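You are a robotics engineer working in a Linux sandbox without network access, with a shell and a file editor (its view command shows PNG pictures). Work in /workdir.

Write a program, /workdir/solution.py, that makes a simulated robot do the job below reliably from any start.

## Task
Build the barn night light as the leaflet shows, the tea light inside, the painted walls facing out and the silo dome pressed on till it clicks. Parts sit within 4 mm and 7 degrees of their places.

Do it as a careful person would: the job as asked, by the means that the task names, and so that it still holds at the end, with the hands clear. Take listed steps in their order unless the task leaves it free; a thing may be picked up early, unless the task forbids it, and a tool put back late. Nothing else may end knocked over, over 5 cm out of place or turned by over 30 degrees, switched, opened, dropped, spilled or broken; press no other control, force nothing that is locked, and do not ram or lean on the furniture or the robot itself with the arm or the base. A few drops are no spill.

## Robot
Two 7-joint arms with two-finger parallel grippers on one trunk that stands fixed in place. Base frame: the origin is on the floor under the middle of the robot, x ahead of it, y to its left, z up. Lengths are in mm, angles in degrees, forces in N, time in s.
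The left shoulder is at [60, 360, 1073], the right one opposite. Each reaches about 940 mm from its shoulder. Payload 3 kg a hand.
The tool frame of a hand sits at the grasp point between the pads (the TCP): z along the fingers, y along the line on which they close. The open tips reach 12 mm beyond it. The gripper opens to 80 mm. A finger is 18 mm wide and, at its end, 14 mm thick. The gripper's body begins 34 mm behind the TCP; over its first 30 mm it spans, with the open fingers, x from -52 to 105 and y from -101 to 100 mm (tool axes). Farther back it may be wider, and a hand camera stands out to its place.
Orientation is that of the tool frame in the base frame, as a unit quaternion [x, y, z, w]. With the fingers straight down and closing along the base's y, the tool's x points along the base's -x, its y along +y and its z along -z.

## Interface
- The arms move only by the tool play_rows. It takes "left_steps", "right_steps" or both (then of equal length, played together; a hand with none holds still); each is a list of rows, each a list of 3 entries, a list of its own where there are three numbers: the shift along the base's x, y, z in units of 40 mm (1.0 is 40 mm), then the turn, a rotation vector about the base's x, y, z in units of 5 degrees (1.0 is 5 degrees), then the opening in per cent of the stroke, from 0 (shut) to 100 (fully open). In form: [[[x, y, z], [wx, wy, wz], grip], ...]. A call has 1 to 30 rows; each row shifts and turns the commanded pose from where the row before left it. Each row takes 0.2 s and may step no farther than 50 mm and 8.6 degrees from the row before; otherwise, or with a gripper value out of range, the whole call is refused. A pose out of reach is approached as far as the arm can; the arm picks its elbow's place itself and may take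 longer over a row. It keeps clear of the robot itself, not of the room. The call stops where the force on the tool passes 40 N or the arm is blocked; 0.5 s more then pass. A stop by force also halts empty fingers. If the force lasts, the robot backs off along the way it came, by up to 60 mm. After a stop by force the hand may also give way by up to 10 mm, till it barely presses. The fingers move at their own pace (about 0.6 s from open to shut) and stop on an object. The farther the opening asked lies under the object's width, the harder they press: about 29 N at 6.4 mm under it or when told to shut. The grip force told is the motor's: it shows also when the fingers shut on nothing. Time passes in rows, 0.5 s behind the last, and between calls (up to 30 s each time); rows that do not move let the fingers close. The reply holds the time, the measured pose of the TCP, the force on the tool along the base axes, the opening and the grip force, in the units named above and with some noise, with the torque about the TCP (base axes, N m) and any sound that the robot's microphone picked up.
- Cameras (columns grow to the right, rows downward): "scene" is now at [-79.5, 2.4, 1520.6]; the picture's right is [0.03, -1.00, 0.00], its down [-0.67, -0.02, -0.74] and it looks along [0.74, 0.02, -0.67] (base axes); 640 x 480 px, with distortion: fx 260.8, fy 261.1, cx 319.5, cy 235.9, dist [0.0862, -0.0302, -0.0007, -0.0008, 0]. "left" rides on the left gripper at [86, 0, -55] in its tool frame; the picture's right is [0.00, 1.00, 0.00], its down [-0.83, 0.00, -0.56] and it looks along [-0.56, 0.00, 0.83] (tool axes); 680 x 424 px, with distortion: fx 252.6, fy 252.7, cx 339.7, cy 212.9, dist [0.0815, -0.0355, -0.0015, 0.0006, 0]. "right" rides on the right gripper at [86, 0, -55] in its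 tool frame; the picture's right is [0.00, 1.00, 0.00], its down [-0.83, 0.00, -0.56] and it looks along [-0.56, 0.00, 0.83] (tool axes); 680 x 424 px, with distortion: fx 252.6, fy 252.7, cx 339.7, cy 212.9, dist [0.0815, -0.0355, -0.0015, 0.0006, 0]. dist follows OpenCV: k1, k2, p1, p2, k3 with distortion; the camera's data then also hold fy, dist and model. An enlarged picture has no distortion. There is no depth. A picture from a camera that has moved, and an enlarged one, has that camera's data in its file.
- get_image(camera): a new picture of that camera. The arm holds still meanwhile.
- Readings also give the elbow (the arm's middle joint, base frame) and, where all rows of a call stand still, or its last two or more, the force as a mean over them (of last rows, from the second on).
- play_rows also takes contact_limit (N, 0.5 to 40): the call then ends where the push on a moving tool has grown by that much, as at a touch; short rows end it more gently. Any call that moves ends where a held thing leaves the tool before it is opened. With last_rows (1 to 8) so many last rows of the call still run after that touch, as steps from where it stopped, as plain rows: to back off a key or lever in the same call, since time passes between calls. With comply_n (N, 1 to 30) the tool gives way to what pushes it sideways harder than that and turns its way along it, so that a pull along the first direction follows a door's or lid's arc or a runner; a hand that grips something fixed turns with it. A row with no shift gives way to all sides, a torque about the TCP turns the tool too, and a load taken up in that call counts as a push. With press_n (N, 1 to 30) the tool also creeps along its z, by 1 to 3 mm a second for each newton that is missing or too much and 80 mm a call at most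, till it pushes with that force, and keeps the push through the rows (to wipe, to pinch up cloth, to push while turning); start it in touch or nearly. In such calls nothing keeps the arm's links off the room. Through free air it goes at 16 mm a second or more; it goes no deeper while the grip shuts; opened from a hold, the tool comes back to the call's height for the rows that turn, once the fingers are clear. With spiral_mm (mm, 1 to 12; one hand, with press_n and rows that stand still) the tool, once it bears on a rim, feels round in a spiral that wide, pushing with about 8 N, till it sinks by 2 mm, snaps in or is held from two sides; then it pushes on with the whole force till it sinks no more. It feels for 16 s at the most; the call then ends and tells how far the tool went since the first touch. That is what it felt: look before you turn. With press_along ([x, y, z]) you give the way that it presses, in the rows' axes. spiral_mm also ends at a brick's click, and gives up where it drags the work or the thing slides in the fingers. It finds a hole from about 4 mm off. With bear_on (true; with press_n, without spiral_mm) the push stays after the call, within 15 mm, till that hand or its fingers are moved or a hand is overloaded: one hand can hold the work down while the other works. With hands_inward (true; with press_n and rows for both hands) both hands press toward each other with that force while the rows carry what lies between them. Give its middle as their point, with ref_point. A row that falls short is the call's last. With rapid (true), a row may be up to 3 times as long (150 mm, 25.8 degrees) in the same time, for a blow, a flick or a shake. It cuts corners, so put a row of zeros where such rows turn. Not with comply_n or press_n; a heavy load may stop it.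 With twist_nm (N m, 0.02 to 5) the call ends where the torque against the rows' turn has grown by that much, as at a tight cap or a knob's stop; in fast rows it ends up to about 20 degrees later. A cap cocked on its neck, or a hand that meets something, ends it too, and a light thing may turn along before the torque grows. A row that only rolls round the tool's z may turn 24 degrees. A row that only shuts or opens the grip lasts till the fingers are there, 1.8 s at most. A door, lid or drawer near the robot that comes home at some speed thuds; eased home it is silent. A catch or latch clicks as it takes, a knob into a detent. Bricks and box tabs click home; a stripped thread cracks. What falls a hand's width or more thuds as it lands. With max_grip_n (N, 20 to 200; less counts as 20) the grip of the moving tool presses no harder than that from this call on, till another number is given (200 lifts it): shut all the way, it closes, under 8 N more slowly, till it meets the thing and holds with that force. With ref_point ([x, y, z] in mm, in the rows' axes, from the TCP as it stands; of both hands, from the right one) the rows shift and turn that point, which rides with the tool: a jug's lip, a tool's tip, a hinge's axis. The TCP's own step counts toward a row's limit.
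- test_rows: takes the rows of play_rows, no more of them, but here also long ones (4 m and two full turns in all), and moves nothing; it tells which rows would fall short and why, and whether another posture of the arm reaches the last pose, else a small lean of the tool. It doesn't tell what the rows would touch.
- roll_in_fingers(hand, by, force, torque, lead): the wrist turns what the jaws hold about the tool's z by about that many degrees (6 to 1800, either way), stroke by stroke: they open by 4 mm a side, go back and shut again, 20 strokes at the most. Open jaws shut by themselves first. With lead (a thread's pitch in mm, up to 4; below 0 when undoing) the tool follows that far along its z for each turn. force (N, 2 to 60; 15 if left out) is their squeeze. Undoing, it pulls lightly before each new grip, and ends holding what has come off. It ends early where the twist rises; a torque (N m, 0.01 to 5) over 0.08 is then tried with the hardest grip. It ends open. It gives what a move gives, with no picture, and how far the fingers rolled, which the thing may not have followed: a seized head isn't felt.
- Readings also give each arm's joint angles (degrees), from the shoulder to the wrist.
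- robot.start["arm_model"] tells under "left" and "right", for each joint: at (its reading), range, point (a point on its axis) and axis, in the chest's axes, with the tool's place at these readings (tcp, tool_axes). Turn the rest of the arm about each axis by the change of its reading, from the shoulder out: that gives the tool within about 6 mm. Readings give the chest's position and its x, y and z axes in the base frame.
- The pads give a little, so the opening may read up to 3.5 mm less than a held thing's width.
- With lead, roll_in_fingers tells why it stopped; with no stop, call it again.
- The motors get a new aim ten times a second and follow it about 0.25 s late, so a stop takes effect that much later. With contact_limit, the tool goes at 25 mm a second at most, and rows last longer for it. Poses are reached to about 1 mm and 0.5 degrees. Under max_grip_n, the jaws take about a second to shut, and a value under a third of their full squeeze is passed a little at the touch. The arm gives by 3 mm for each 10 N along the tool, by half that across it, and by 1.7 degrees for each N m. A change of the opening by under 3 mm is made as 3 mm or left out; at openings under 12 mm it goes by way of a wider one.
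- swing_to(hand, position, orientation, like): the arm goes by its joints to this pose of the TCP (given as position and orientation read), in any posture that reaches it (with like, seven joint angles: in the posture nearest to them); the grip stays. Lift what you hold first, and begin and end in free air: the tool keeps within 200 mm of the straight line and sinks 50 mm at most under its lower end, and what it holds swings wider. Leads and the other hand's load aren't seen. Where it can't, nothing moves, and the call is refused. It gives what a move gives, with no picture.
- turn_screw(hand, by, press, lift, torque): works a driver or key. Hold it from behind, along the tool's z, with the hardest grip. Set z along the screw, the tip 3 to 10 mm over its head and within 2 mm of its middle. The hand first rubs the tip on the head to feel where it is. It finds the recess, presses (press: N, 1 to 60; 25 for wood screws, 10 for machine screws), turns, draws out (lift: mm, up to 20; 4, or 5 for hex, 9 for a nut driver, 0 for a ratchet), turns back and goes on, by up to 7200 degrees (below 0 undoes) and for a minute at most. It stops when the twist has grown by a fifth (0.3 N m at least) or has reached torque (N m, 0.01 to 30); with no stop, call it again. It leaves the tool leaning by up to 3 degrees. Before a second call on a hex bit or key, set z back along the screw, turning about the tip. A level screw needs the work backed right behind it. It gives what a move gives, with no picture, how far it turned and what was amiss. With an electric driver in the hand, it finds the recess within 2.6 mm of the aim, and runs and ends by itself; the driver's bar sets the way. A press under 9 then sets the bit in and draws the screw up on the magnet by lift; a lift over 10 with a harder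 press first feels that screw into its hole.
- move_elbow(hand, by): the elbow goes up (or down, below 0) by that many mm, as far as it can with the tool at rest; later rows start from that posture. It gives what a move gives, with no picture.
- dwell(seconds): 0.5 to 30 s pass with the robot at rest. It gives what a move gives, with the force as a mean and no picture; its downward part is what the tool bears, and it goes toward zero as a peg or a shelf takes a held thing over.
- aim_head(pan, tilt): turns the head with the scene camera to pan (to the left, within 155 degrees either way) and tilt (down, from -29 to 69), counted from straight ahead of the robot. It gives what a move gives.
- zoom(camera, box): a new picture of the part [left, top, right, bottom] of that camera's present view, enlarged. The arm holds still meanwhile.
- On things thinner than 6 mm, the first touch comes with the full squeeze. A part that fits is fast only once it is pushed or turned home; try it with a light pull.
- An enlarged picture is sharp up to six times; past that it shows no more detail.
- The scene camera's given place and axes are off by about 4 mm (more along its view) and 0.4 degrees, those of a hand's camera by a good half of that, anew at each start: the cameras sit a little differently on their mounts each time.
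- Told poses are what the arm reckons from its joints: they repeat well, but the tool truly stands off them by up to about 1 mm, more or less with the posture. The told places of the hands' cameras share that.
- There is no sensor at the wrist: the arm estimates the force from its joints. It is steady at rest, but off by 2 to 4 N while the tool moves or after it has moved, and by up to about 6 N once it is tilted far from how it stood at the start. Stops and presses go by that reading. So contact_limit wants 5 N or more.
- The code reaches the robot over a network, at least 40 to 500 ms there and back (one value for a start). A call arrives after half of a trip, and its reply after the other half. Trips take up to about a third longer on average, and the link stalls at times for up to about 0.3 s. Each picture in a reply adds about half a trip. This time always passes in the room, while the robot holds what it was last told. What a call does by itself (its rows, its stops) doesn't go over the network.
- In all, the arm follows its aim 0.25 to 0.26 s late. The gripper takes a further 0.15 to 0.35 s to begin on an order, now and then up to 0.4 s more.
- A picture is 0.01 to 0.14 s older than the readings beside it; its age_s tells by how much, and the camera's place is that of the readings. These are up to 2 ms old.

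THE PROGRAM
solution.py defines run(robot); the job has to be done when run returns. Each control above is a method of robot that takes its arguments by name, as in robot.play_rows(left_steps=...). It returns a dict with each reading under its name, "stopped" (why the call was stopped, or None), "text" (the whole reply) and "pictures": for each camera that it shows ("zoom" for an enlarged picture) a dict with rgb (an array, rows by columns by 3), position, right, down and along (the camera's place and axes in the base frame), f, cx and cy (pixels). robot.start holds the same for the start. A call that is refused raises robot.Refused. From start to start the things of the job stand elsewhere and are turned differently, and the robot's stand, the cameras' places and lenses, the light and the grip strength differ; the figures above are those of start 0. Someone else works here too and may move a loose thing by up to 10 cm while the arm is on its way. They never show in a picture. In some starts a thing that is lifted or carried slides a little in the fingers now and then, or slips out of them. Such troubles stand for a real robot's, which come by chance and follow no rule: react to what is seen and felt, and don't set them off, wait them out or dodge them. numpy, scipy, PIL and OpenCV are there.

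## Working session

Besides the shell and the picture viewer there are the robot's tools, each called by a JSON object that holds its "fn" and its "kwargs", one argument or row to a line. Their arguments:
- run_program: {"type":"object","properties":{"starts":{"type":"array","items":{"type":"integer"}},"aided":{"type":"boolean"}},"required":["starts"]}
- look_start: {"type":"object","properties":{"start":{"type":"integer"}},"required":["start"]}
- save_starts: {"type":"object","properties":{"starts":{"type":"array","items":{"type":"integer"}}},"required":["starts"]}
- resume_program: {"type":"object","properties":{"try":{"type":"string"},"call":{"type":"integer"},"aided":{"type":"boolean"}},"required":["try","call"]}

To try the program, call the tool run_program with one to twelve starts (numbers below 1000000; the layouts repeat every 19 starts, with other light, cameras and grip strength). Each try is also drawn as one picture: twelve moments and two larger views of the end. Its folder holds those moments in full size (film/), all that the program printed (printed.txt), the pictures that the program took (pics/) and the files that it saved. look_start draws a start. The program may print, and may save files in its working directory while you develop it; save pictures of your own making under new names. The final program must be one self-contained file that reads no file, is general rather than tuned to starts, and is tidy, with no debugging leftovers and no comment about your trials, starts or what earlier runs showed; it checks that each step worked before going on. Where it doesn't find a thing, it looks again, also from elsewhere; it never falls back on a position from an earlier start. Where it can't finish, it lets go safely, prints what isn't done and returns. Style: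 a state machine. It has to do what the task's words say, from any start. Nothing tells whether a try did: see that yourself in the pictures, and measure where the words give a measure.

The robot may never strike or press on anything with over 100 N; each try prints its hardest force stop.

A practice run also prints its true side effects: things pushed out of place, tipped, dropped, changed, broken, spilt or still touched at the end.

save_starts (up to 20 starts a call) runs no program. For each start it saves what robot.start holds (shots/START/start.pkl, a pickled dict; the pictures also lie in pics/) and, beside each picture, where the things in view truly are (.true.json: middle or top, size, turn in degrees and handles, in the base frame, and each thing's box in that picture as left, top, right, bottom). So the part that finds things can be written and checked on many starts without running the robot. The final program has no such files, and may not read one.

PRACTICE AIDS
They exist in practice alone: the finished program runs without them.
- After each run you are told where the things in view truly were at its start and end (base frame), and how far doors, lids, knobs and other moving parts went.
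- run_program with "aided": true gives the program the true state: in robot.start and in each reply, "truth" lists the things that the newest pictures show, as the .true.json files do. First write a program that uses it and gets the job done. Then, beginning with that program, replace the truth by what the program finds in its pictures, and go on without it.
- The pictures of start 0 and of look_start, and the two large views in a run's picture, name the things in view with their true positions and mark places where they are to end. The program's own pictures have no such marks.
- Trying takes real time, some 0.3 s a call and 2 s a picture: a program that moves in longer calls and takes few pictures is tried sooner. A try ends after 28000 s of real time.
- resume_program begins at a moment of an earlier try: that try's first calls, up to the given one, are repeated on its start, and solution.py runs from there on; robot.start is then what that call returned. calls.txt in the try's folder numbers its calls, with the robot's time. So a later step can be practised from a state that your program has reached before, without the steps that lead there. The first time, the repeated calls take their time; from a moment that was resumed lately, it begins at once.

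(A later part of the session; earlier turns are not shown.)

```bash
cd /workdir; ps aux | grep -E "tl.py" | head; ls -la data/tl.txt; cat src/5_job.py
```

```text
agent    11198  0.0  0.0   4320  2632 ?        S    10:25   0:00 grep -E tl.py
-rw-r--r-- 1 agent agent 0 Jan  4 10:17 data/tl.txt
# -------------------------------------------------------------------- the job

TOUCH = 9.0             # N; what counts as meeting something
CLICK_FORCE = 31.0
STAND_OFF = 150.0       # of a hand from the part that the other holds out
PATIENCE = 6            # how many troubles in a row are borne
PROBES = [(0, 0), (0, 0), (1.2, 0), (-1.2, 0), (0, 1), (0, -1), (2.6, 0), (-2.6, 0)]    # for a slot, in tool axes


class Job:
    """The state machine. Each state is a method that returns the next state.

    survey (> seek) (> calibrate) > choose, and from there
        drag > choose                                   to bring a large thing into reach,
        make_room > pick > ... > release > survey       to put a loose part somewhere else,
        make_room > set_free > slide, drag or pick      to get at a part that has fallen,
        pick > carry > insert > release > check (> press > check) > choose      to put a part on.
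    A Trouble in any state leads to recover, and one too many to finish. A part that has fallen
    is found by seek, and turned upright by hand_over between pick and carry.
    """

    def __init__(self, robot):
        self.robot, self.bench = robot, Bench(robot)
        self.todo = list(self.bench.steps)
        self.step = self.haul = self.plan = self.way = None
        self.way_back = None        # the step that returns the held part to where it was taken
        self.touched = None         # the part that the fingers are at work on
        self.surveyed = False       # since the hands were last at work
        self.troubles = self.detours = self.tries = 0

    def run(self):
        state = self.survey
        while state:
            try:
                state = state()
            except (Trouble, self.robot.Refused) as trouble:
                print(f"Trouble: {trouble}")
                self.troubles += 1
                if state == self.finish:
                    break
                state = self.recover if self.troubles < PATIENCE else self.finish
        left = [step.part.name for step in self.bench.steps if step in self.todo]
        print("Not done: " + ", ".join(left) if left else "All parts are on.")

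    @property
    def arm(self):
        return self.plan.arm

    # The states.

    def survey(self):
        """Looks over the table with the scene camera."""
        if self.todo[0].part.astray:    # it may have leaned on what has since been moved
            self.todo[0].part.lose()
        self.bench.survey()
        self.surveyed = True
        return self.seek if self.bench.missing() else self.choose

    def seek(self):
        """Looks with the hands' cameras for what has fallen or does not show to the scene camera."""
        for thing in self.bench.missing():
            if not self.bench.sweep(thing):
                self.troubles += 2
                raise Trouble(f"cannot find the {thing.name}")
        step = self.todo[0]
        if step is self.step and step.part.carrier is step.base and self.tries < 3:
            self.touched = step.part
            return self.check
        return self.choose

    def calibrate(self):
        """Brings the three cameras into agreement."""
        for arm in self.bench.arms:
            self.bench.calibrate_hand(arm)
        self.bench.calibrate_scene()
        return self.survey

    def choose(self):
        """Decides what comes next: a part, or what has to be moved for its sake."""
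        bench = self.bench
        if not self.todo:
            return self.finish
        if not bench.calibrated:
            return self.calibrate
        self.step, self.tries, self.touched = self.todo[0], 0, None
        part = self.step.part
        self.haul = None if part.astray or self.detours >= 2 * PATIENCE else bench.haul_for(part)
        if not self.surveyed and (self.haul or part.carrier is None):
            return self.survey
        if self.haul:
            return self.make_room if bench.in_the_way(self.haul) else self.drag
        self.plan = bench.route(self.step)
        return self.pick if self.plan else self.make_room

    def make_room(self):
        """Finds another place for a thing that hinders the haul or the grasp."""
        bench, wanted = self.bench, self.haul.base if self.haul else self.step.part
        self.detours += 1
        if self.detours < 2 * PATIENCE:
            for thing in bench.in_the_way(self.haul) if self.haul else bench.hindrances(self.step):
                if self.adopt(bench.asides(thing, wanted, self.haul)):
                    return self.pick
            if wanted.shape is ROOF and bench.overreach(bench.right, wanted.middle()[None, :2]) > 60:
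                self.haul = bench.roof_haul(wanted)
                return self.drag
            if wanted.astray:
                return self.set_free
        if wanted is self.todo[0].part:     # from now on it counts as fallen, and may be taken any way
            self.touched = wanted
        raise Trouble(f"there is no way to move the {wanted.name}")

    def set_free(self):
        """Gets at a fallen part that is hemmed in: slides it, or the rack, or takes built plates off again."""
        bench, step = self.bench, self.todo[0]
        self.step, (self.plan, self.way) = step, bench.slide_for(step.part)
        if self.plan:
            return self.slide
        self.haul = bench.freeing_haul(step.part)
        if self.haul:
            return self.drag
        last = bench.step_to_undo(step)
        if last and self.adopt([last.undone] * (last.part.shape is not GABLE) + bench.stands(last.part, step.origin, 0)):
            self.todo = [step.undone] + [other for other in bench.steps if other in self.todo + [last]]
            return self.pick
        raise Trouble(f"there is no way to get at the {step.part.name}")

    def drag(self):
        """Slides a thing over the table."""
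        bench, haul, base = self.bench, self.haul, self.haul.base
        self.detours += 1
        for handle in haul.handles:
            goal = haul.goal
            if handle is base:      # the dowel turns in the fingers
                goal = shift(*(apply(goal, DOWEL) - apply(base.pose, DOWEL))) @ base.pose
            self.plan = bench.plan(base, handle, HAULING_GRASPS[handle.shape], base.pose, goal)
            if self.plan:
                break
        else:
            raise Trouble(f"cannot reach the {base.name}")
        self.grasp(handle)
        end = goal @ inv(base.pose) @ self.arm.pose
        end[2, 3] = self.arm.pose[2, 3]
        give = 4 * unit(end[:3, 3] - self.arm.pose[:3, 3])
        self.arm.move((shift(*give) @ end, 6), (end, SLOW))
        base.pose = haul.goal
        self.let_go()
        return self.choose if bench.settle(bench.look(self.arm), base, 25) else self.survey

    def slide(self):
        """Slides a fallen plate into the open, with the fingertips pressed on it."""
        bench, arm, part = self.bench, self.arm, self.step.part
        tool = part.pose @ self.plan.grasp.pose
        bench.rest(but=arm)
        bench.travel(arm, raised(tool, 20), 0)
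        arm.move((raised(tool, 3), SLOW), (raised(tool, -1), CREEP), touch=TOUCH)
        if arm.pose[2, 3] - tool[2, 3] > 9:
            raise Trouble(f"the hand met something over the {part.name}")
        arm.wipe(self.way)
        part.pose = shift(*self.way) @ part.pose
        arm.move((raised(arm.pose, LOOK_HEIGHT), STEADY))
        return self.survey

    def pick(self):
        """Takes the part and lifts it clear."""
        part = self.step.part
        part.pose = part.pose @ turn(z=self.plan.first)
        self.grasp(part)
        self.way_back = Step(part, part.carrier, part.local, (TAB,) if part.carrier else ())
        self.take_up(part)
        self.arm.move((backed(self.arm.pose, 14), 2 * SLOW))
        self.bench.draw_in(self.arm, part)
        return self.hand_over if self.plan.then else self.carry

    def hand_over(self):
        """Holds the part out; the other hand measures it from three sides and takes it."""
        bench, part, giver, taker = self.bench, self.step.part, self.plan, self.plan.then
        self.expect_hold()
        bench.travel(giver.arm, bench.meeting(giver, taker)[1] @ giver.hold)
        meant = part.pose @ taker.hold
        self.inspect(taker.arm, meant @ shift(z=-STAND_OFF))
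        off = six_of(inv(meant) @ part.pose @ taker.hold)
        if norm(off[:3]) > 4 or norm(off[3:]) > 5:
            self.tries += 1
            held = Plan(giver.arm, replace(giver.grasp, pose=inv(part.local)), 0)
            self.plan = bench.relay(self.step, [held]) or held
            if not self.plan.then or self.tries > PATIENCE:
                raise Trouble(f"the {part.name} has slid too far")
            bench.rest(but=giver.arm)
            return self.hand_over
        part.pose = part.pose @ turn(z=taker.first)
        tool = part.pose @ taker.grasp.pose
        taker.arm.move((tool @ shift(z=-55), STEADY), opening=taker.grasp.opening)
        if not taker.arm.move((tool, SLOW), touch=TOUCH):
            taker.arm.shut_on(part)
        self.plan, leaver = (taker, giver) if taker.arm.holds(taker.grasp.width) else (giver, taker)
        self.take_up(part)
        leaver.arm.set_grip(leaver.grasp.opening)
        leaver.arm.move((leaver.arm.pose @ shift(z=-STAND_OFF), STEADY))
        bench.rest(but=self.arm)
        if leaver is taker:
            raise Trouble(f"the {taker.arm.side} hand missed the {part.name}")
        self.tries = 0
        return self.hand_over if self.plan.then else self.carry

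    def carry(self):
        """Brings the part over its place."""
        self.expect_hold()
        self.bench.travel(self.arm, self.tool_at(max(self.step.entries, default=0) + 32))
        return self.insert

    def insert(self):
        """Lines the part up by sight and lowers it till it is in; each new try is a little to the side."""
        step, arm = self.step, self.arm
        entry = max(step.entries, default=0)
        self.line_up()
        if not arm.move((self.tool_at(entry + 12), 2 * SLOW), (self.tool_at(entry + 5), SLOW), touch=TOUCH):
            self.line_up()
            legs = []
            for height in step.entries:
                legs += [(self.tool_at(height + 1.5), SLOW), (self.tool_at(max(height - 2.5, step.short)), CREEP)]
            bottom = (step.short or -1.5) - max(self.sag() - 1, 0)
            if min(step.entries, default=9) > step.short + 4:
                legs += [(self.tool_at(step.short + 1.5), SLOW if step.short else SLOW / 2)]
            arm.move(*legs, (self.tool_at(bottom), CREEP), touch=TOUCH)
        self.expect_hold()
        if step.part.pose[2, 3] - step.release[2, 3] < 1.8 + 1.5 * step.clicks:
            return self.release
        self.tries += 1
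        arm.move((raised(arm.pose, self.tool_at(entry + 15)[2, 3] - arm.pose[2, 3]), 2 * SLOW))
        if self.tries >= len(PROBES):
            raise Trouble(f"the {step.part.name} does not go in")
        return self.insert

    def release(self):
        """Lets go of the part, after pushing it home if it is one that clicks."""
        step, way_back = self.step, self.way_back
        if step.clicks:
            self.arm.push(CLICK_FORCE)
        step.part.carrier, step.part.local, step.part.astray = step.base, step.seat, False
        self.way_back, self.tries = None, 0
        self.let_go()
        if step is self.todo[0]:
            return self.check
        if step is not way_back:
            self.troubles = 0
        return self.survey

    def check(self):
        """Looks whether the part sits in its place."""
        bench, step, part = self.bench, self.step, self.step.part
        for viewpoint in bench.viewpoints(self.arm, part)[:4]:
            bench.travel(self.arm, viewpoint)
            view = bench.look(self.arm, np.vstack([part.corners() + d for d in box(50, 50, (0,), 0)[0]]))
            self.find_base(view)
            match = fit([view], part, (0.4, 0.4, 3, 2, 2, 0 if part.shape in ROUND else 1), 6)
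            off = six_of(inv(step.seat) @ part.local)
            if match.good(0.45) and norm(off[:2]) < 3:
                break
            part.local = step.seat
        else:
            raise Trouble(f"the {part.name} does not show in its place")
        unclicked = step.clicks and not self.arm.clicked and (off[2] > 1 or not self.tries)
        if off[2] > 1.9 + 0.6 * self.tries or norm(off[3:]) > 4 + self.tries or unclicked:
            return self.press
        print(f"The {part.name} is on the {step.base.name}.")
        self.todo.pop(0)
        self.troubles = self.detours = 0
        return self.choose

    def press(self):
        """Presses the part home with the shut fingers."""
        step, part, arm = self.step, self.step.part, self.arm
        self.tries += 1
        choices = grasps(-12, (part.shape.corners[:, 2].max() + 12 - PAD_MIDDLE,), (0, 90, 180, -90), (0, 15))
        plan = self.bench.plan(part, part, choices, part.pose, step.goal, arms=[arm])
        if self.tries > 2 or not plan:
            if step.clicks:     # a pull on it could lift the board
                return self.finish
            raise Trouble(f"the {part.name} does not go home")
        home = step.goal @ plan.grasp.pose
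        proud = part.pose[2, 3] - step.goal[2, 3]
        self.bench.travel(arm, raised(home, proud + 20), 0)
        arm.move((raised(home, proud + 4), SLOW), (raised(home, -4), CREEP), touch=TOUCH)
        if step.clicks:
            arm.push(CLICK_FORCE)
        arm.move((raised(arm.pose, LOOK_HEIGHT), STEADY))
        part.local = step.seat
        return self.check

    def recover(self):
        """Takes back a part that is still held; otherwise frees the hand for a fresh look."""
        if self.holding() and not self.step.part.astray:
            self.step, self.plan.last, self.tries = self.way_back, 0, 0
            return self.carry
        self.free_hand()
        return self.survey

    def finish(self):
        """Sets down what is still held and takes the hands away."""
        self.free_hand()
        self.bench.rest()

    # What the states share.

    def adopt(self, steps):
        """Takes on the first of the steps for which there is a plan. True if there is one."""
        for step in steps:
            plan = self.bench.route(step)
            if plan:
                self.step, self.plan = step, plan
                return True
        return False

    def tool_at(self, height):
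        """The tool's pose that has the held part so far over its seat."""
        tool = self.step.release @ turn(z=self.plan.last) @ inv(self.step.part.local)
        probe = apply(turn(z=twist_of(tool)), (*PROBES[self.tries % len(PROBES)], height - self.step.short))
        return shift(*probe) @ tool

    def grasp(self, part):
        """Goes over the part, looks, goes down and shuts the fingers on it."""
        bench, arm, grasp, base = self.bench, self.arm, self.plan.grasp, part.root()
        small = base in bench.loose()
        self.surveyed, self.touched = False, part if part.astray else None
        bench.rest(but=arm)
        bench.travel(arm, backed(part.pose @ grasp.pose, LOOK_HEIGHT), grasp.opening)
        if not bench.settle(bench.look(arm, part.corners() if small else None), base, 8):
            raise Trouble(f"the {base.name} is not where it was")
        tool = part.pose @ grasp.pose
        if abs(wrap(twist_of(tool) - twist_of(arm.pose))) > 20:
            raise Trouble(f"the {base.name} faces another way")
        overlap = part.corners()[:, 2].max() - tool[2, 3] + 13
        arm.move((backed(tool, overlap + 8), STEADY))
        if small:
            seen = part.pose
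            if not bench.settle(bench.look(arm), part, 4) or norm(apply(part.pose - seen, part.shape.middle)) > 2:
                raise Trouble(f"the {part.name} has moved")
            part.pose = seen
        self.touched = None if part is bench.board else part
        if arm.move((backed(tool, 4), SLOW), touch=TOUCH) or arm.move((tool, SLOW / 2), touch=TOUCH):
            if norm((arm.pose - tool)[:3, 3]) > 2:
                raise Trouble(f"the fingers met something at the {part.name}")
            arm.move((backed(arm.pose, 1.5), SLOW))
        arm.shut_on(part)
        if not arm.holds(grasp.width):
            raise Trouble(f"the fingers missed the {part.name}")

    def inspect(self, arm, viewpoint):
        """Measures the part in the other hand, in which it may have slid or turned."""
        part, views = self.step.part, []
        extent = part.middle() + (part.shape.radius + 20) * np.vstack([np.eye(3), -np.eye(3)])
        for roll in (-70, 70, 0):
            if arm.strain(viewpoint @ turn(z=roll)) < np.inf or not roll:
                arm.move((viewpoint @ turn(z=roll), FAST), opening=80)
                views.append(self.bench.look(arm, extent))
        slid = [raised(self.arm.pose @ turn(y=by) @ part.local, -sag)
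                for by in (0, -20, 20, -45, 45) for sag in (0, 8, 16)]
        if not (refine(views, part, (3, 3, 3, 1, 1, 1), 6, 0.68) or best_fit(views, part, slid)):
            raise Trouble(f"the {part.name} does not show in the hand")

    def take_up(self, part):
        """Notes that the hand has the part, centred by its pads."""
        part.hand_to(self.arm.palm)
        off = six_of(part.local @ self.plan.grasp.pose) * (1, 0, 1, 0, 1, 0)
        part.local, self.arm.clicked = motion(off) @ inv(self.plan.grasp.pose), False

    def holding(self):
        return self.way_back is not None and self.arm.holds(self.plan.grasp.width)

    def expect_hold(self):
        if not self.holding():
            raise Trouble(f"the {self.step.part.name} has slipped out")

    def let_go(self):
        self.arm.set_grip(min(self.plan.grasp.width + 10, 80))
        self.arm.move((backed(self.arm.pose, LOOK_HEIGHT), STEADY))

    def free_hand(self):
        """Sets down what is held where it was taken, lets go, and no longer trusts that part's pose."""
        if self.way_back and self.arm.laden and self.arm.opening > 3:
            above = shift(*self.way_back.goal[:2, 3], self.bench.top() + 110) @ DOWN
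            if not self.step.part.astray:
                above = raised(self.way_back.goal @ inv(self.step.part.local), 50)
            self.bench.rest(but=self.arm)
            self.bench.travel(self.arm, above)
            self.arm.move((raised(self.arm.pose, TABLE_HEIGHT + 14 - self.arm.pose[2, 3]), SLOW), touch=TOUCH)
        if self.touched:
            self.touched.lose()
            self.touched.astray = True
        self.touched = self.way_back = None
        if self.plan and self.arm.grip == 0:
            self.let_go()

    def find_base(self, view):
        """Fits what the part goes on. True if it shows."""
        base = self.step.base
        found = self.bench.settle(view, base.root(), 4)
        if base.carrier:
            found = refine([view], base, (1, 1, 0.5, 0.5, 0.5, 1), 3)
        return found

    def sag(self):
        """How far the held part has slid down in the fingers."""
        return (self.arm.pose @ inv(self.plan.grasp.pose))[2, 3] - self.step.part.pose[2, 3]

    def line_up(self):
        """Measures the place and the held part, which may have slid, in one picture."""
        arm, part = self.arm, self.step.part
        self.expect_hold()
        view = self.bench.look(arm)
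        if self.step.base and not self.find_base(view):
            raise Trouble(f"the {self.step.base.name} is not where it was")
        upright = shift(*arm.pose[:3, 3]) @ turn(z=twist_of(arm.pose))
        held = best = part.pose
        best_score = 0.4
        for slide in [0] + [sag - self.sag() for sag in range(0, 25, 3) if abs(sag - self.sag()) > 1]:
            part.pose = raised(held, -slide)
            match = fit([view], part, (0.4, 0.5, 1.2 if slide else 0.4, 0.2, 0.4, 0.2), 2.2 if slide else 3, upright)
            score = (match.share + match.least) / 2 + (0 if slide else 0.1 / (1 + self.tries))
            if score > best_score:
                best, best_score = part.pose, score
        part.pose = best


def run(robot):
    Job(robot).run()
```

```bash
cd /workdir; cat src/4_bench.py
```

```text
# ------------------------------------------------------ the bench and its plan

TABLE_HEIGHT = 740.0
UPRIGHT_REACH = 786.0       # from the shoulder, with the fingers straight down and some to spare
LOOK_HEIGHT = 60.0          # of the hand over a grasp when it looks
EDGE_ROOM = 150.0           # from the table's edge; a plate that falls may tumble this far
MEETING = (700, 0, 1085)    # where the hands pass a part
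PICTURE = np.array([680, 424])


def flat(pose):
    return np.array([*pose[:2, 3], yaw_of(pose)])


def spots(places, points):
    """Where points (k, 2) of a thing lie when it stands at places (..., x y yaw)."""
    turned = np.exp(1j * np.radians(places[..., None, 2])) * (np.array(points) @ (1, 1j))
    return places[..., None, :2] + np.stack([turned.real, turned.imag], -1)


def footprint(size):
    return oblong(0, 0, *size[:2])


def outside(places, size, points):
    """How far the nearest of the points (..., k, 2) lies outside a slab at these places."""
    local = ((points - places[..., None, :2]) @ (1, 1j)) * np.exp(-1j * np.radians(places[..., None, 2]))
    over = np.stack([abs(local.real), abs(local.imag)], -1) - size[:2]
    return (norm(np.maximum(over, 0)) + np.minimum(over.max(-1), 0)).min(-1)


def between(boards, racks):
    return np.minimum(outside(boards, BOARD_SIZE, spots(racks, footprint(RACK_SIZE))),
                      outside(racks, RACK_SIZE, spots(boards, footprint(BOARD_SIZE))))


def cheapest(plans, count=None):
    return sorted((plan for plan in plans if plan and plan.cost < np.inf), key=lambda plan: plan.cost)[:count]


def girth(thing):
    return norm(thing.corners()[:, :2] - thing.middle()[:2]).max()


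def levelled(thing):
    """The thing's pose without the slight errors in tilt and height that a fit leaves in what rests flat."""
    upright = max(np.vstack([thing.pose[:3, :3].T, -thing.pose[:3, :3].T]), key=lambda axis: axis[2])
    tilt = np.degrees(np.cross(upright, UP)) * (angle(upright, UP) < 2.5)
    pose = shift(*thing.middle()) @ turn(*tilt) @ shift(*-thing.middle()) @ thing.pose
    lowest = apply(pose, thing.shape.corners)[:, 2].min()
    rise = min((TABLE_HEIGHT + level - lowest for level in (0, RACK_SIZE[2], BOARD_SIZE[2])), key=abs)
    return raised(pose, rise * (abs(rise) < 2))


@dataclass
class Plan:
    """A grasp that suits both ends of a move."""
    arm: Arm
    grasp: Grasp
    cost: float
    first: int = 0          # how far a round part counts as turned where it is taken,
    last: int = 0           # and how far it is turned in its place
    then: "Plan" = None     # how the other hand takes the part over

    @property
    def hold(self):
        return turn(z=self.first) @ self.grasp.pose


@dataclass
class Haul:
    """A slide of the board, the rack or the roof over the table, by itself or by something that stands in it."""
    base: Thing
    handles: list
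    way: np.ndarray         # x, y and yaw along it

    @property
    def size(self):
        return self.base.shape.half_size

    @property
    def goal(self):
        return shift(*self.way[-1, :2], self.base.pose[2, 3]) @ turn(z=self.way[-1, 2])


class Bench:
    """What is known of the table and its things, and the ways to look at and reach them."""

    def __init__(self, robot):
        self.robot = robot
        self.arms = self.left, self.right = Arm(robot, "left"), Arm(robot, "right")
        self.board, self.rack = Thing("board", BOARD), Thing("rack", RACK)
        self.steps = leaflet(self.board, self.rack)
        self.things = [self.board, self.rack] + [step.part for step in self.steps]
        self.colour = np.zeros(3)
        self.scene_error = np.eye(4)
        self.front_edge = self.overview = self.rack_home = None
        self.calibrated = False
        self.ignored = []           # things thought away while planning

    def known(self):
        return [thing for thing in self.things if thing.known and thing not in self.ignored]

    def loose(self):
        return [thing for thing in self.known()[2:] if thing.carrier is None]

    def missing(self):
        return sorted((thing for thing in self.things if thing.local is None), key=lambda t: -t.shape.radius)

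    def top(self):
        return max([thing.corners()[:, 2].max() for thing in self.known()] + [TABLE_HEIGHT + 120])

    # Getting about.

    def travel(self, arm, goal, opening=None):
        """Up, across above everything, and down to the goal."""
        carried = [t for t in arm.hand + self.known() if t.rides_on(arm.palm)]
        points = apply(inv(arm.pose), np.vstack([t.corners() for t in carried]))
        hang = max(-(points @ pose[2, :3]).min() for pose in [arm.pose] + arm.line(arm.pose, goal))
        track = np.linspace(arm.pose[:2, 3], goal[:2, 3], 20)
        tops = [t.corners()[:, 2].max() for t in self.known()
                if t not in carried and norm(track - t.middle()[:2]).min() < 150 + girth(t)]
        level = max(max(tops + [TABLE_HEIGHT + 75]) + 28 + hang, min(arm.pose[2, 3], goal[2, 3]))
        up, over = (raised(pose, max(level - pose[2, 3], 0)) for pose in (arm.pose, goal))
        if up[2, 3] > arm.pose[2, 3] + 3:
            arm.move((up, FAST))
        arm.raise_elbow()
        arm.move((over, FAST), opening=opening)
        if over[2, 3] > goal[2, 3] + 1:
            arm.move((goal, 2 * STEADY))

    def stays_clear(self, things, way, room):
        """Whether the things, shifted this way, keep that room from all others, or as much as they have now."""
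        for thing in things:
            stages = [Thing(thing.name, thing.shape, None, shift(*way * k / 8) @ thing.pose) for k in range(9)]
            for other in self.known():
                gaps = [room] if other in things else [gap(stage, other) for stage in stages]
                if min(gaps) < min(gaps[0] - 1, room):
                    return False
        return True

    def draw_in(self, arm, part):
        """Lifts a plate that is near the table's edge away from it."""
        inward = EDGE_ROOM - self.on_table(arm.pose[:2, 3])
        if inward > 25 and part.shape in PLATES:
            arm.move((raised(arm.pose, 20), FAST))
            for way in grid([inward], [0], (60, 100, 140)):
                if arm.strain(shift(*way) @ arm.pose) < 1 and self.stays_clear(arm.hand + [part], way, 15):
                    arm.move((shift(*way) @ arm.pose, FAST))
                    break

    def rest(self, but=None):
        """Takes the arms out of the way and out of the scene camera's view."""
        for arm in self.arms:
            if arm is not but and norm(arm.pose[:3, 3] - arm.rest[:3, 3]) > 20:
                if self.board.known:
                    self.travel(arm, arm.rest)
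                arm.swing_to_rest()

    # Looking.

    def view(self, picture, camera):
        hands = [piece for arm in self.arms for piece in make_hand(arm.pose, arm.opening)]
        return View(picture, camera, self.things + hands, TABLE_HEIGHT, self.colour)

    def look(self, arm, points=None):
        """A picture from the hand, enlarged on the points if there are any."""
        low, high = np.zeros(2), PICTURE
        if points is not None:
            local = apply(inv(arm.pose @ arm.mount), points)
            pixels = PICTURE / 2 + 260 * local[:, :2] / np.maximum(local[:, 2:], 1)
            size = PICTURE * np.clip(((np.ptp(pixels, axis=0) + 50) / PICTURE).max(), 0.3, 1)
            low = np.clip((pixels.min(0) + pixels.max(0) - size) / 2, 0, PICTURE - size)
            high = low + size
        picture = self.robot.zoom(camera=arm.side, box=[int(v) for v in (*low, *high)])["pictures"]["zoom"]
        arm.palm.pose = camera_of(picture) @ inv(arm.told_mount)
        return self.view(picture, arm.pose @ arm.mount)

    @staticmethod
    def aimed(arm, target, bearing, height):
        """The pose with this bearing and height from which the camera looks at the target, or near it."""
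        camera = shift(z=height) @ bearing @ arm.mount
        seen = camera[:3, 3] + camera[:3, 2] * (target[2] - camera[2, 3]) / camera[2, 2]
        pose = shift(*(target - seen)[:2], height) @ bearing
        while arm.posture(pose)[0] < 30:
            pose[:2, 3] += 5 * unit(arm.shoulder[:2] - pose[:2, 3])
        return pose

    def viewpoints(self, arm, thing):
        """Poses of the hand for looking at the thing, those that show most of it first."""
        def merit(pose):
            blank = {"rgb": np.zeros((*PICTURE[::-1], 3)), "f": 500, "cx": PICTURE[0] / 2, "cy": PICTURE[1] / 2}
            view = View(blank, pose @ arm.mount, self.things, TABLE_HEIGHT, self.colour)
            contrast = np.minimum(norm(view.edges([thing])[2]) - 30, 40).clip(0).sum()
            return contrast / (150 + abs(arm.posture(pose)[2] - arm.posture(arm.pose)[2]))

        poses = [self.aimed(arm, thing.middle(), turn(z=side) @ DOWN, self.top() + 45) for side in range(-150, 180, 30)]
        return sorted((pose for pose in poses if arm.strain(pose) < 1), key=merit, reverse=True)

    def survey(self):
        """Finds the table and all that stands on it with the scene camera."""
        self.rest()
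        self.robot.aim_head(pan=2, tilt=42)
        picture = self.robot.zoom(camera="scene", box=[160, 120, 480, 360])["pictures"]["zoom"]
        view = self.overview = self.view(picture, self.scene_error @ camera_of(picture))
        if self.front_edge is None:
            self.find_table(view)
        for thing in self.known():
            if not (thing.carrier or thing.astray or self.settle(view, thing, 6, 0)):
                thing.lose()
        for thing in self.missing():
            if not thing.astray:
                self.search(view, thing)

    def sweep(self, thing):
        """Looks for the thing with the hands' cameras, from where it last was outward. True if it is found."""
        last = apply(thing.last_pose, thing.shape.middle)[:2]
        for site in [last] + sorted(grid((620, 800), range(-500, 600, 200)), key=lambda site: norm(site - last)):
            if self.locate(thing, site) and (norm(thing.middle()[:2] - site) < 50
                                             or self.locate(thing, thing.middle()[:2])):
                return True
        return False

    def locate(self, thing, site):
        """Looks at the site from three sides for the thing, however it lies."""
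        arm, site, views = self.left if site[1] > -60 else self.right, np.append(site, TABLE_HEIGHT + 15), []
        self.rest(but=arm)
        for side in (50, -60, -140):
            pose = self.aimed(arm, site, turn(z=side * arm.sign) @ turn(y=12) @ DOWN, 990)
            if arm.strain(pose) < 1:
                self.travel(arm, pose, 80)
                views.append(self.look(arm, site + max(85, thing.shape.radius) * grid((-1, 1), (-1, 1), [0])))
        if not views:
            return thing.known
        thing.lose()
        if thing.shape in (BOARD, RACK):
            views[0].balance()
            self.search(views[0], thing)
            return thing.known
        for other in self.known():
            if other.carrier is self.rack:      # a knock may have left it leaning in its slot
                refine(views, other, (0, 0.3, 0, 5, 0, 0), 8, 0.6)
            elif other.shape in (BOARD, RACK):
                refine(views, other, (2, 2, 0, 0, 0, 0.5), 3, 0.6)
        thing.astray = True
        step = next(step for step in self.steps if step.part is thing)
        likely = [thing.last_pose] + [place.pose for place in step.haunts]
        found = best_fit(views, thing, likely + tumbles(views, thing, site, self.on_table)[:26], rounds=6)
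        thing.local = levelled(thing) if found else None
        for place in step.haunts * found:
            if step.sits_in(place):
                thing.hand_to(place.carrier)
                thing.astray = False
        return found

    def find_table(self, view):
        xs, ys = np.arange(400, 1000, 2.0), np.arange(-400, 400, 10.0)
        pixels = view.project(np.stack(np.meshgrid(xs, ys, TABLE_HEIGHT), -1)[:, :, 0])
        colours = view.sample(view.rgb, pixels)
        top = colours[:, xs > 580].reshape(-1, 3).astype(float)
        self.colour[:] = np.median(top, 0)
        for _ in range(5):
            self.colour[:] = top[np.argsort(norm(top - self.colour))[:len(top) // 2]].mean(0)
        bare = (norm(unit(colours) - unit(self.colour)) < 0.06) & (norm(colours) > 0.75 * norm(self.colour))
        begins = xs[(gaussian_filter1d(bare * 1.0, 2, axis=1) > 0.5).argmax(1)]
        self.front_edge = least_squares(lambda line: np.polyval(line, ys) - begins,
                                        [0, np.median(begins)], loss="cauchy", f_scale=3).x

    def on_table(self, points):
        """How far behind the table's front edge the points (..., 2) lie."""
        return points[..., 0] - np.polyval(self.front_edge, points[..., 1])

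    @staticmethod
    def settle(view, thing, reach, rise=1.0):
        """Fits a thing that rests near where it is thought to be."""
        before = thing.pose
        slab, rise = thing.shape in (BOARD, RACK), rise * (thing.shape.radius > 60)
        spread = (reach, reach, rise, 0, 0, 0 if thing.shape in ROUND else 60 * reach / thing.shape.radius)
        if not thing.astray:
            thing.pose = raised(before, TABLE_HEIGHT - thing.corners()[:, 2].min())
        match = fit([view], thing, spread, reach, shift(*thing.middle()))
        if thing.shape is CUPOLA and norm(view.eye - thing.middle()) < 300:     # only its louvres tell its front
            first = thing.pose
            thing.pose = first @ turn(z=90 if yaw_of(first) < -90 else -90)
            other = fit([view], thing, spread, 2, shift(*thing.middle()))
            if (other.share - 0.5) * other.count > (match.share - 0.5) * match.count + 5:
                match = other
            else:
                thing.pose = first
        found = match.good(0.42 if slab or thing.astray else 0.55)
        if not found:
            thing.pose = before
        return found

    def search(self, view, thing):
        """Looks for a thing all over a picture."""
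        yaws = {BOARD: range(-150, -29, 6), RACK: range(-138, -41, 6), ROOF: range(-180, 0, 10),
                CUPOLA: range(-120, -30, 30)}.get(thing.shape, [-90])
        stances = [shift(z=TABLE_HEIGHT - thing.shape.corners[:, 2].min()) @ turn(z=yaw) for yaw in yaws]
        thing.carrier = thing.local = best = None
        best_share = 0.62
        for thing.local in view.guesses(thing.shape, stances, 6):
            match = fit([view], thing, (10, 10, 0, 0, 0, 15 * (len(yaws) > 1)), 12)
            if match.share > best_share and match.count > 50 and all(
                    gap(thing, other) > -3 for other in self.known() if not other.rides_on(thing)):
                best, best_share = thing.pose, match.share
        thing.local = best

    def calibrate_hand(self, arm):
        """Finds how the hand's camera sits on its mount, from views of the board from all sides."""
< truncated lines 311-436 >
...ith the hands pointing down and inward."""
        both = giver, taker
        left, right = [plan.hold[:3, 2] for plan in both][::giver.arm.sign]
        if giver.arm is taker.arm or angle(left, right) < 85:
            return np.inf, None
        frame = shift(*(giver.hold + taker.hold)[:3, 3] / 2)
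        across, up = unit(right - left), unit(1e-4 * giver.hold[:3, 0] - left - right)
        frame[:3, :3] = np.column_stack([np.cross(across, up), across, up])
        poses = [shift(*MEETING) @ turn(y=pitch) @ inv(frame) for pitch in (0, -25)]
        strains = [sum(plan.arm.strain(pose @ plan.hold) for plan in both) for pose in poses]
        cost = min(strains) + 3 + angle(left, right) / 90
        for backs in (0, 0), (0, 30), (30, 0):
            if cost < np.inf:
                hands = [make_hand(plan.hold @ shift(z=-back), plan.grasp.opening) for plan, back in zip(both, backs)]
                room = min(gap(a, b) for a, b in itertools.product(*hands))
                cost += (15 - room) ** 2 / 80 if room > 4 else np.inf
        return cost, poses[np.argmin(strains)]

    def handovers(self, givers, takers):
        """Those of the givers that can pass the part on, each with the best of the takers to follow it."""
        takers = cheapest(takers)
        for giver in givers:
            best, bound = None, np.inf
            for taker in takers:
                cost = taker.cost + self.meeting(giver, taker)[0] if taker.cost + 5 < bound else np.inf
                if cost < bound:
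                    best, bound = taker, cost
            if best:
                yield Plan(giver.arm, giver.grasp, giver.cost + bound, then=best)

    def relay(self, step, starts):
        """The best plan that leads from one of the starts, over as few handovers as will do, to the step's place."""
        part, starts = step.part, cheapest(starts)
        if not starts:
            return None
        holds = [pinch(part.shape, pose) for pose in PINCHES[part.shape][::2]]
        holds = [replace(grasp, cost=1 + 2 * grasp.cost) for grasp in holds
                 if grasp.cost < 2 and self.slips_on(part, grasp)]
        steep = [grasp for grasp in holds if norm(lean_of(grasp.pose)) < 62 and abs(grasp.pose[2, 1]) < 0.1
                 and norm(apply(grasp.pose, PAD_MIDDLE * UP)[:2]) < 1 and len(step.turns) == 1]
        takers = [replace(plan, first=by) for arm in self.arms for choices in (step.choices, steep)
                  for plan in cheapest((self.plan(part, part, [grasp], step.release, step.release, step.turns, [arm])
                                        for grasp in choices), 8) for by in step.turns[::2]]
        for _ in range(3):
            plans = cheapest(itertools.islice(self.handovers(starts, takers), 10))
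            if plans:
                break
            middles = [Plan(arm, grasp, grasp.cost) for grasp in holds for arm in self.arms]
            takers += list(self.handovers(middles, takers))
        return plans[0] if plans else None

    # Bringing the board and the rack into reach.

    def overreach(self, arm, points):
        return norm(points - arm.shoulder[:2]).max(-1) - UPRIGHT_REACH

    def haul_for(self, part):
        """The haul that has to come before this part, if any."""
        if self.rack_home is None:
            self.rack_home = flat(self.rack.pose) + (-8, 24, 0)     # a little room for the board
        if part.shape is TEA_LIGHT:
            return None
        return self.rack_haul() or (self.board_haul() if part.shape is GABLE else None)

    def best_haul(self, base, handles, ways, costs):
        """The cheapest of the ways (n, k, 3) on which the board and the rack stay apart."""
        board, rack = (ways, flat(self.rack.pose)) if base is self.board else (flat(self.board.pose), ways)
        room = between(board, rack)
        costs = costs + 40 * np.maximum(np.minimum(room[:, 0] - 1, 14) - room.min(1), 0)
        costs += 10 * np.maximum(14 - room[:, -1], 0) + 0.1 * norm((ways[:, -1] - ways[:, 0]) * (1, 1, 4))
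        way = ways[costs.argmin()]
        return Haul(base, handles, way) if norm((way[-1] - way[0]) * (1, 1, 3)) > 7 else None

    def handles(self):
        """The plates in the rack's slots, the best to haul it by first."""
        parts = [thing for thing in self.things if thing.carrier is self.rack and thing.local[2, 3] < TAB - 1]
        return sorted(parts, key=lambda part: (part.shape is not SUNFLOWER, abs(part.local[0, 3])))

    def rack_haul(self):
        """The rack comes forward while its plates are out of reach, and then goes back."""
        parts = self.handles()
        if not parts:
            return None
        here, slots = flat(self.rack.pose), [part.local[:2, 3] for part in parts]
        ends = self.rack_home + grid(np.arange(-200, 1, 4), np.arange(0, 41, 4), [0])
        too_far = self.overreach(self.left, spots(ends, slots))
        if self.overreach(self.left, spots(self.rack_home, slots)) < 0:
            ends, too_far = self.rack_home[None], np.zeros(1)
            if norm((here - self.rack_home) * (1, 1, 1.5)) < 14:
                return None
        elif self.overreach(self.left, spots(here, slots)) < 4:
            return None
        costs = 10 * np.maximum(too_far + 6, 0)
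        return self.best_haul(self.rack, parts, np.linspace(here, ends, 9, axis=1), costs)

    def board_haul(self):
        """The board comes by its dowel till the front gable can go in, and by that gable the rest of the way."""
        gable = self.steps[1].part
        steered = gable.carrier is self.board
        far_points = [(-35, 66), (-150, 58), (142, 58), (170, -14)] if steered else [(-35, -22)]

        def misfits(places):
            too_far = self.overreach(self.left, spots(places, far_points))
            overhang = 5 - self.on_table(spots(places, [(-134, -66), (94, -66)])).min(-1)
            if not steered:
                return np.stack([too_far, overhang], -1)
            return np.stack([too_far, overhang, 8 - between(places, self.rack_home),
                             self.overreach(self.right, spots(places, [DOWEL[:2]]))], -1)

        here = flat(self.board.pose)
        if misfits(here).max() < 4:
            return None
        if steered:
            ends = grid(np.arange(560, 760, 4), np.arange(-100, 240, 5), np.arange(-126, -70, 2))
            ends = ends[np.argsort(misfits(ends).max(1))[:4000]]
            ways = np.linspace(here, ends, 9, axis=1)
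        else:
            ways = self.trailing(here, grid(np.arange(-160, 61, 4), np.arange(-80, 121, 4)))
        corners = self.on_table(spots(ways[:, -1], footprint(BOARD_SIZE))).min(1)
        misfit = misfits(ways[:, -1])
        costs = (10 * np.maximum(misfit, 0) + np.maximum(misfit + 12, 0) ** 2 / 8).sum(1)
        return self.best_haul(self.board, [gable if steered else self.board], ways,
                              costs + 0.5 * np.maximum(10 - corners, 0))

    @staticmethod
    def trailing(here, pulls):
        """The ways of the board when its dowel is pulled by so much; it swings as it follows."""
        friction_radius, stages = 125, 8
        ways = [np.tile(here, (len(pulls), 1))]
        for _ in range(stages):
            dowel = spots(ways[-1], [DOWEL[:2]])[:, 0]
            lever, pull = dowel - ways[-1][:, :2], pulls / stages
            swing = (lever[:, 0] * pull[:, 1] - lever[:, 1] * pull[:, 0]) / (friction_radius ** 2 + norm(lever) ** 2)
            at_dowel = np.c_[dowel + pull, ways[-1][:, 2] + np.degrees(swing)]
            ways.append(np.c_[spots(at_dowel, [-DOWEL[:2]])[:, 0], at_dowel[:, 2]])
        return np.stack(ways, 1)

    # Making room.

    def hindrances(self, step):
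        """The fewest loose or racked neighbours without which the step could be done, nearest first."""
        gaps = {t: gap(t, step.part, 130) for t in self.known()[2:] if t.carrier in (None, self.rack)}
        near = sorted((t for t in gaps if t is not step.part and gaps[t] < 130),
                      key=lambda t: (t.carrier is self.rack and t not in self.handles(), gaps[t]))
        self.ignored, hindering = near, []
        if near and self.route(step):
            while near:
                thing = near.pop()
                self.ignored = near + hindering
                if not self.route(step):
                    hindering.insert(0, thing)
        self.ignored = []
        return hindering

    def freeing_haul(self, part):
        """The rack comes nearer with a fallen part that lies on it, and goes away from one that lies beside it."""
        here, corners = flat(self.rack.pose), part.corners()[:, :2]
        if not self.handles() or outside(here, RACK_SIZE, corners) > 60:
            return None
        on_top = outside(here, RACK_SIZE, part.middle()[None, :2]) < -3
        ends = here + grid(np.arange(-40, 1, 10), np.arange(0, 61, 10), [0])
        costs = ends[:, 0] if on_top else -outside(ends, RACK_SIZE, corners)
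        overhang = -self.on_table(spots(ends, footprint(RACK_SIZE))).min(1)
        return self.best_haul(self.rack, self.handles(), np.linspace(here, ends, 9, axis=1),
                              costs + 3 * np.maximum(overhang - 30, 0))

    def slide_for(self, part):
        """How the shut fingers can slide a fallen plate to where it can be taken up: their plan and their way."""
        start, middle, floor = part.pose, part.middle(), part.corners()[:, 2].min()
        face, best, bound = start[:3, 1] * np.sign(start[2, 1]), (None, None), np.inf
        if part.shape not in PLATES or face[2] < 0.75:
            return best
        laid = shift(*middle[:2], floor + 4) @ turn(*unit(np.cross(face, UP)) * angle(face, UP)) @ shift(*-middle)
        slabs = [slab for slab in (self.board, self.rack) if abs(slab.pose[2, 3] - floor) < 3]
        tips = [Grasp(inv(start) @ shift(*middle) @ tip.pose, 0, tip.cost, 0)
                for tip in grasps(0, (16 - PAD_MIDDLE,), ANY_TURN, (0, 20, 40))]
        for length, heading in itertools.product(range(35, 180, 35), range(0, 360, 20)):
            way = apply(turn(z=heading), (length, 0, 0))
            end = (middle + way)[None, :2]
            borne = floor < TABLE_HEIGHT + 3 or any(outside(flat(s.pose), s.shape.half_size, end) < -15 for s in slabs)
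            if not (borne and self.on_table(end) > 40 and self.stays_clear([part], way, -1)):
                continue
            part.pose = shift(*way) @ laid @ start
            free = all(gap(part, other) > -3 for other in self.known() if other is not part)
            cost = length / 70 + min((plan.cost for plan in self.pickups(part)) if free else (), default=np.inf)
            part.pose = start
            plan = cost < bound and self.plan(part, part, tips, start, shift(*way) @ start)
            if plan and cost + plan.cost < bound and self.stays_clear([part, *make_hand(start @ plan.hold, 0)], way, 0):
                best, bound = (plan, way), cost + plan.cost
        return best

    def roof_haul(self, roof):
        """The roof comes nearer by the end of its ridge if it stands too far off to be lifted."""
        here = flat(roof.pose)
        ways = np.linspace(here, here + grid(np.arange(-70, -19, 10), np.arange(-60, 61, 15), [0]), 9, axis=1)
        others = np.vstack([apply(t.pose, t.shape.points[::8]) for t in self.known() if t is not roof])
        room = outside(ways, roof.shape.half_size, others[:, :2]).min(1)
        costs = self.overreach(self.right, ways[:, -1:, :2]) + 10 * np.maximum(25 - room, 0)
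        return Haul(roof, [roof], ways[costs.argmin()])

    def in_the_way(self, haul):
        """The loose things that a haul would push or hem in."""
        def hindered(thing):
            room = outside(haul.way, haul.size, thing.corners()[:, :2])
            return room.min() < min(room[0] - 3, 25) or (thing.shape is CUPOLA and room[-1] < min(room[0], 60))
        return [thing for thing in self.loose() if hindered(thing)]

    def asides(self, thing, wanted, haul):
        """Steps that would take the thing out of the way of the wanted one, best first."""
        if thing.carrier is not self.rack:
            places = self.free_places(thing, haul)
            return [Step(thing, None, place, ()) for place in places[:1] + places[5::len(places) // 8 + 1]]
        return self.stands(thing, wanted, gap(thing, wanted, 300) + 10)

    def stands(self, plate, shunned, room):
        """Steps that would stand the plate on the rack with that much room to the shunned thing, most room first."""
        stands = [Thing(plate.name, plate.shape, self.rack, shift(x, y, TAB))
                  for x, y in grid((-90, -30, 30, 90), (-68, 0, 70))]
        others = [other for other in self.known() if other not in (plate, self.rack)]
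        return [Step(plate, self.rack, stand.local, ()) for stand in sorted(stands, key=lambda s: -gap(s, shunned, 300))
                if min(gap(stand, other, 24) for other in others) >= 24 and gap(stand, shunned, 300) > room]

    def step_to_undo(self, step):
        """The last step done, if taking the latest plates off again would free this step's fallen part."""
        done = [other for other in reversed(self.steps) if other.part.carrier is other.base]
        latest = list(itertools.takewhile(lambda other: other.part.shape in PLATES, done))
        self.ignored = [other.part for other in latest]
        frees = latest and step.origin.known and (self.route(step.undone) or self.slide_for(step.part)[0])
        self.ignored = []
        return latest[0] if frees else None

    def free_places(self, thing, haul):
        """Poses on bare table, to the right of the work, in which the thing could wait; nearest first."""
        places = np.stack(np.meshgrid(*SEARCHED, TABLE_HEIGHT), -1)[:, :, 0]
        pixels = self.overview.project(places)
        bare = (self.overview.sample(self.overview.likeness(self.colour), pixels) > 0.4) & self.overview.shows(pixels)
        bare = cv2.medianBlur(bare.astype(np.uint8), 3)
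        points = places[::3, ::3, :2].reshape(-1, 2)
        room = 4 * cv2.distanceTransform(bare, cv2.DIST_L2, 3)[::3, ::3].ravel() + 25
        room = np.minimum(room, self.on_table(points) + 20)
        for other in self.loose():
            room = np.minimum(room, norm(points - other.middle()[:2]) - girth(other))
        slabs = [(flat(self.board.pose)[None], BOARD_SIZE), (flat(self.rack.pose)[None], RACK_SIZE)]
        for way, size in slabs + ([(haul.way, haul.size)] if haul else []):
            room = np.minimum(room, outside(way[:, None], size, points[:, None]).min(0) - 25)
        room -= girth(thing)
        cost = (norm(points - thing.middle()[:2]) + 3 * np.maximum(points[:, 1] + 240, 0)
                + 6 * np.maximum(60 - room, 0))
        free = np.flatnonzero((room > 38) & (self.overreach(self.right, points[:, None]) < -20))
        height = TABLE_HEIGHT - thing.shape.corners[:, 2].min()
        return [shift(*points[k], height) @ turn(z=-90) for k in free[np.argsort(cost[free])]]
```

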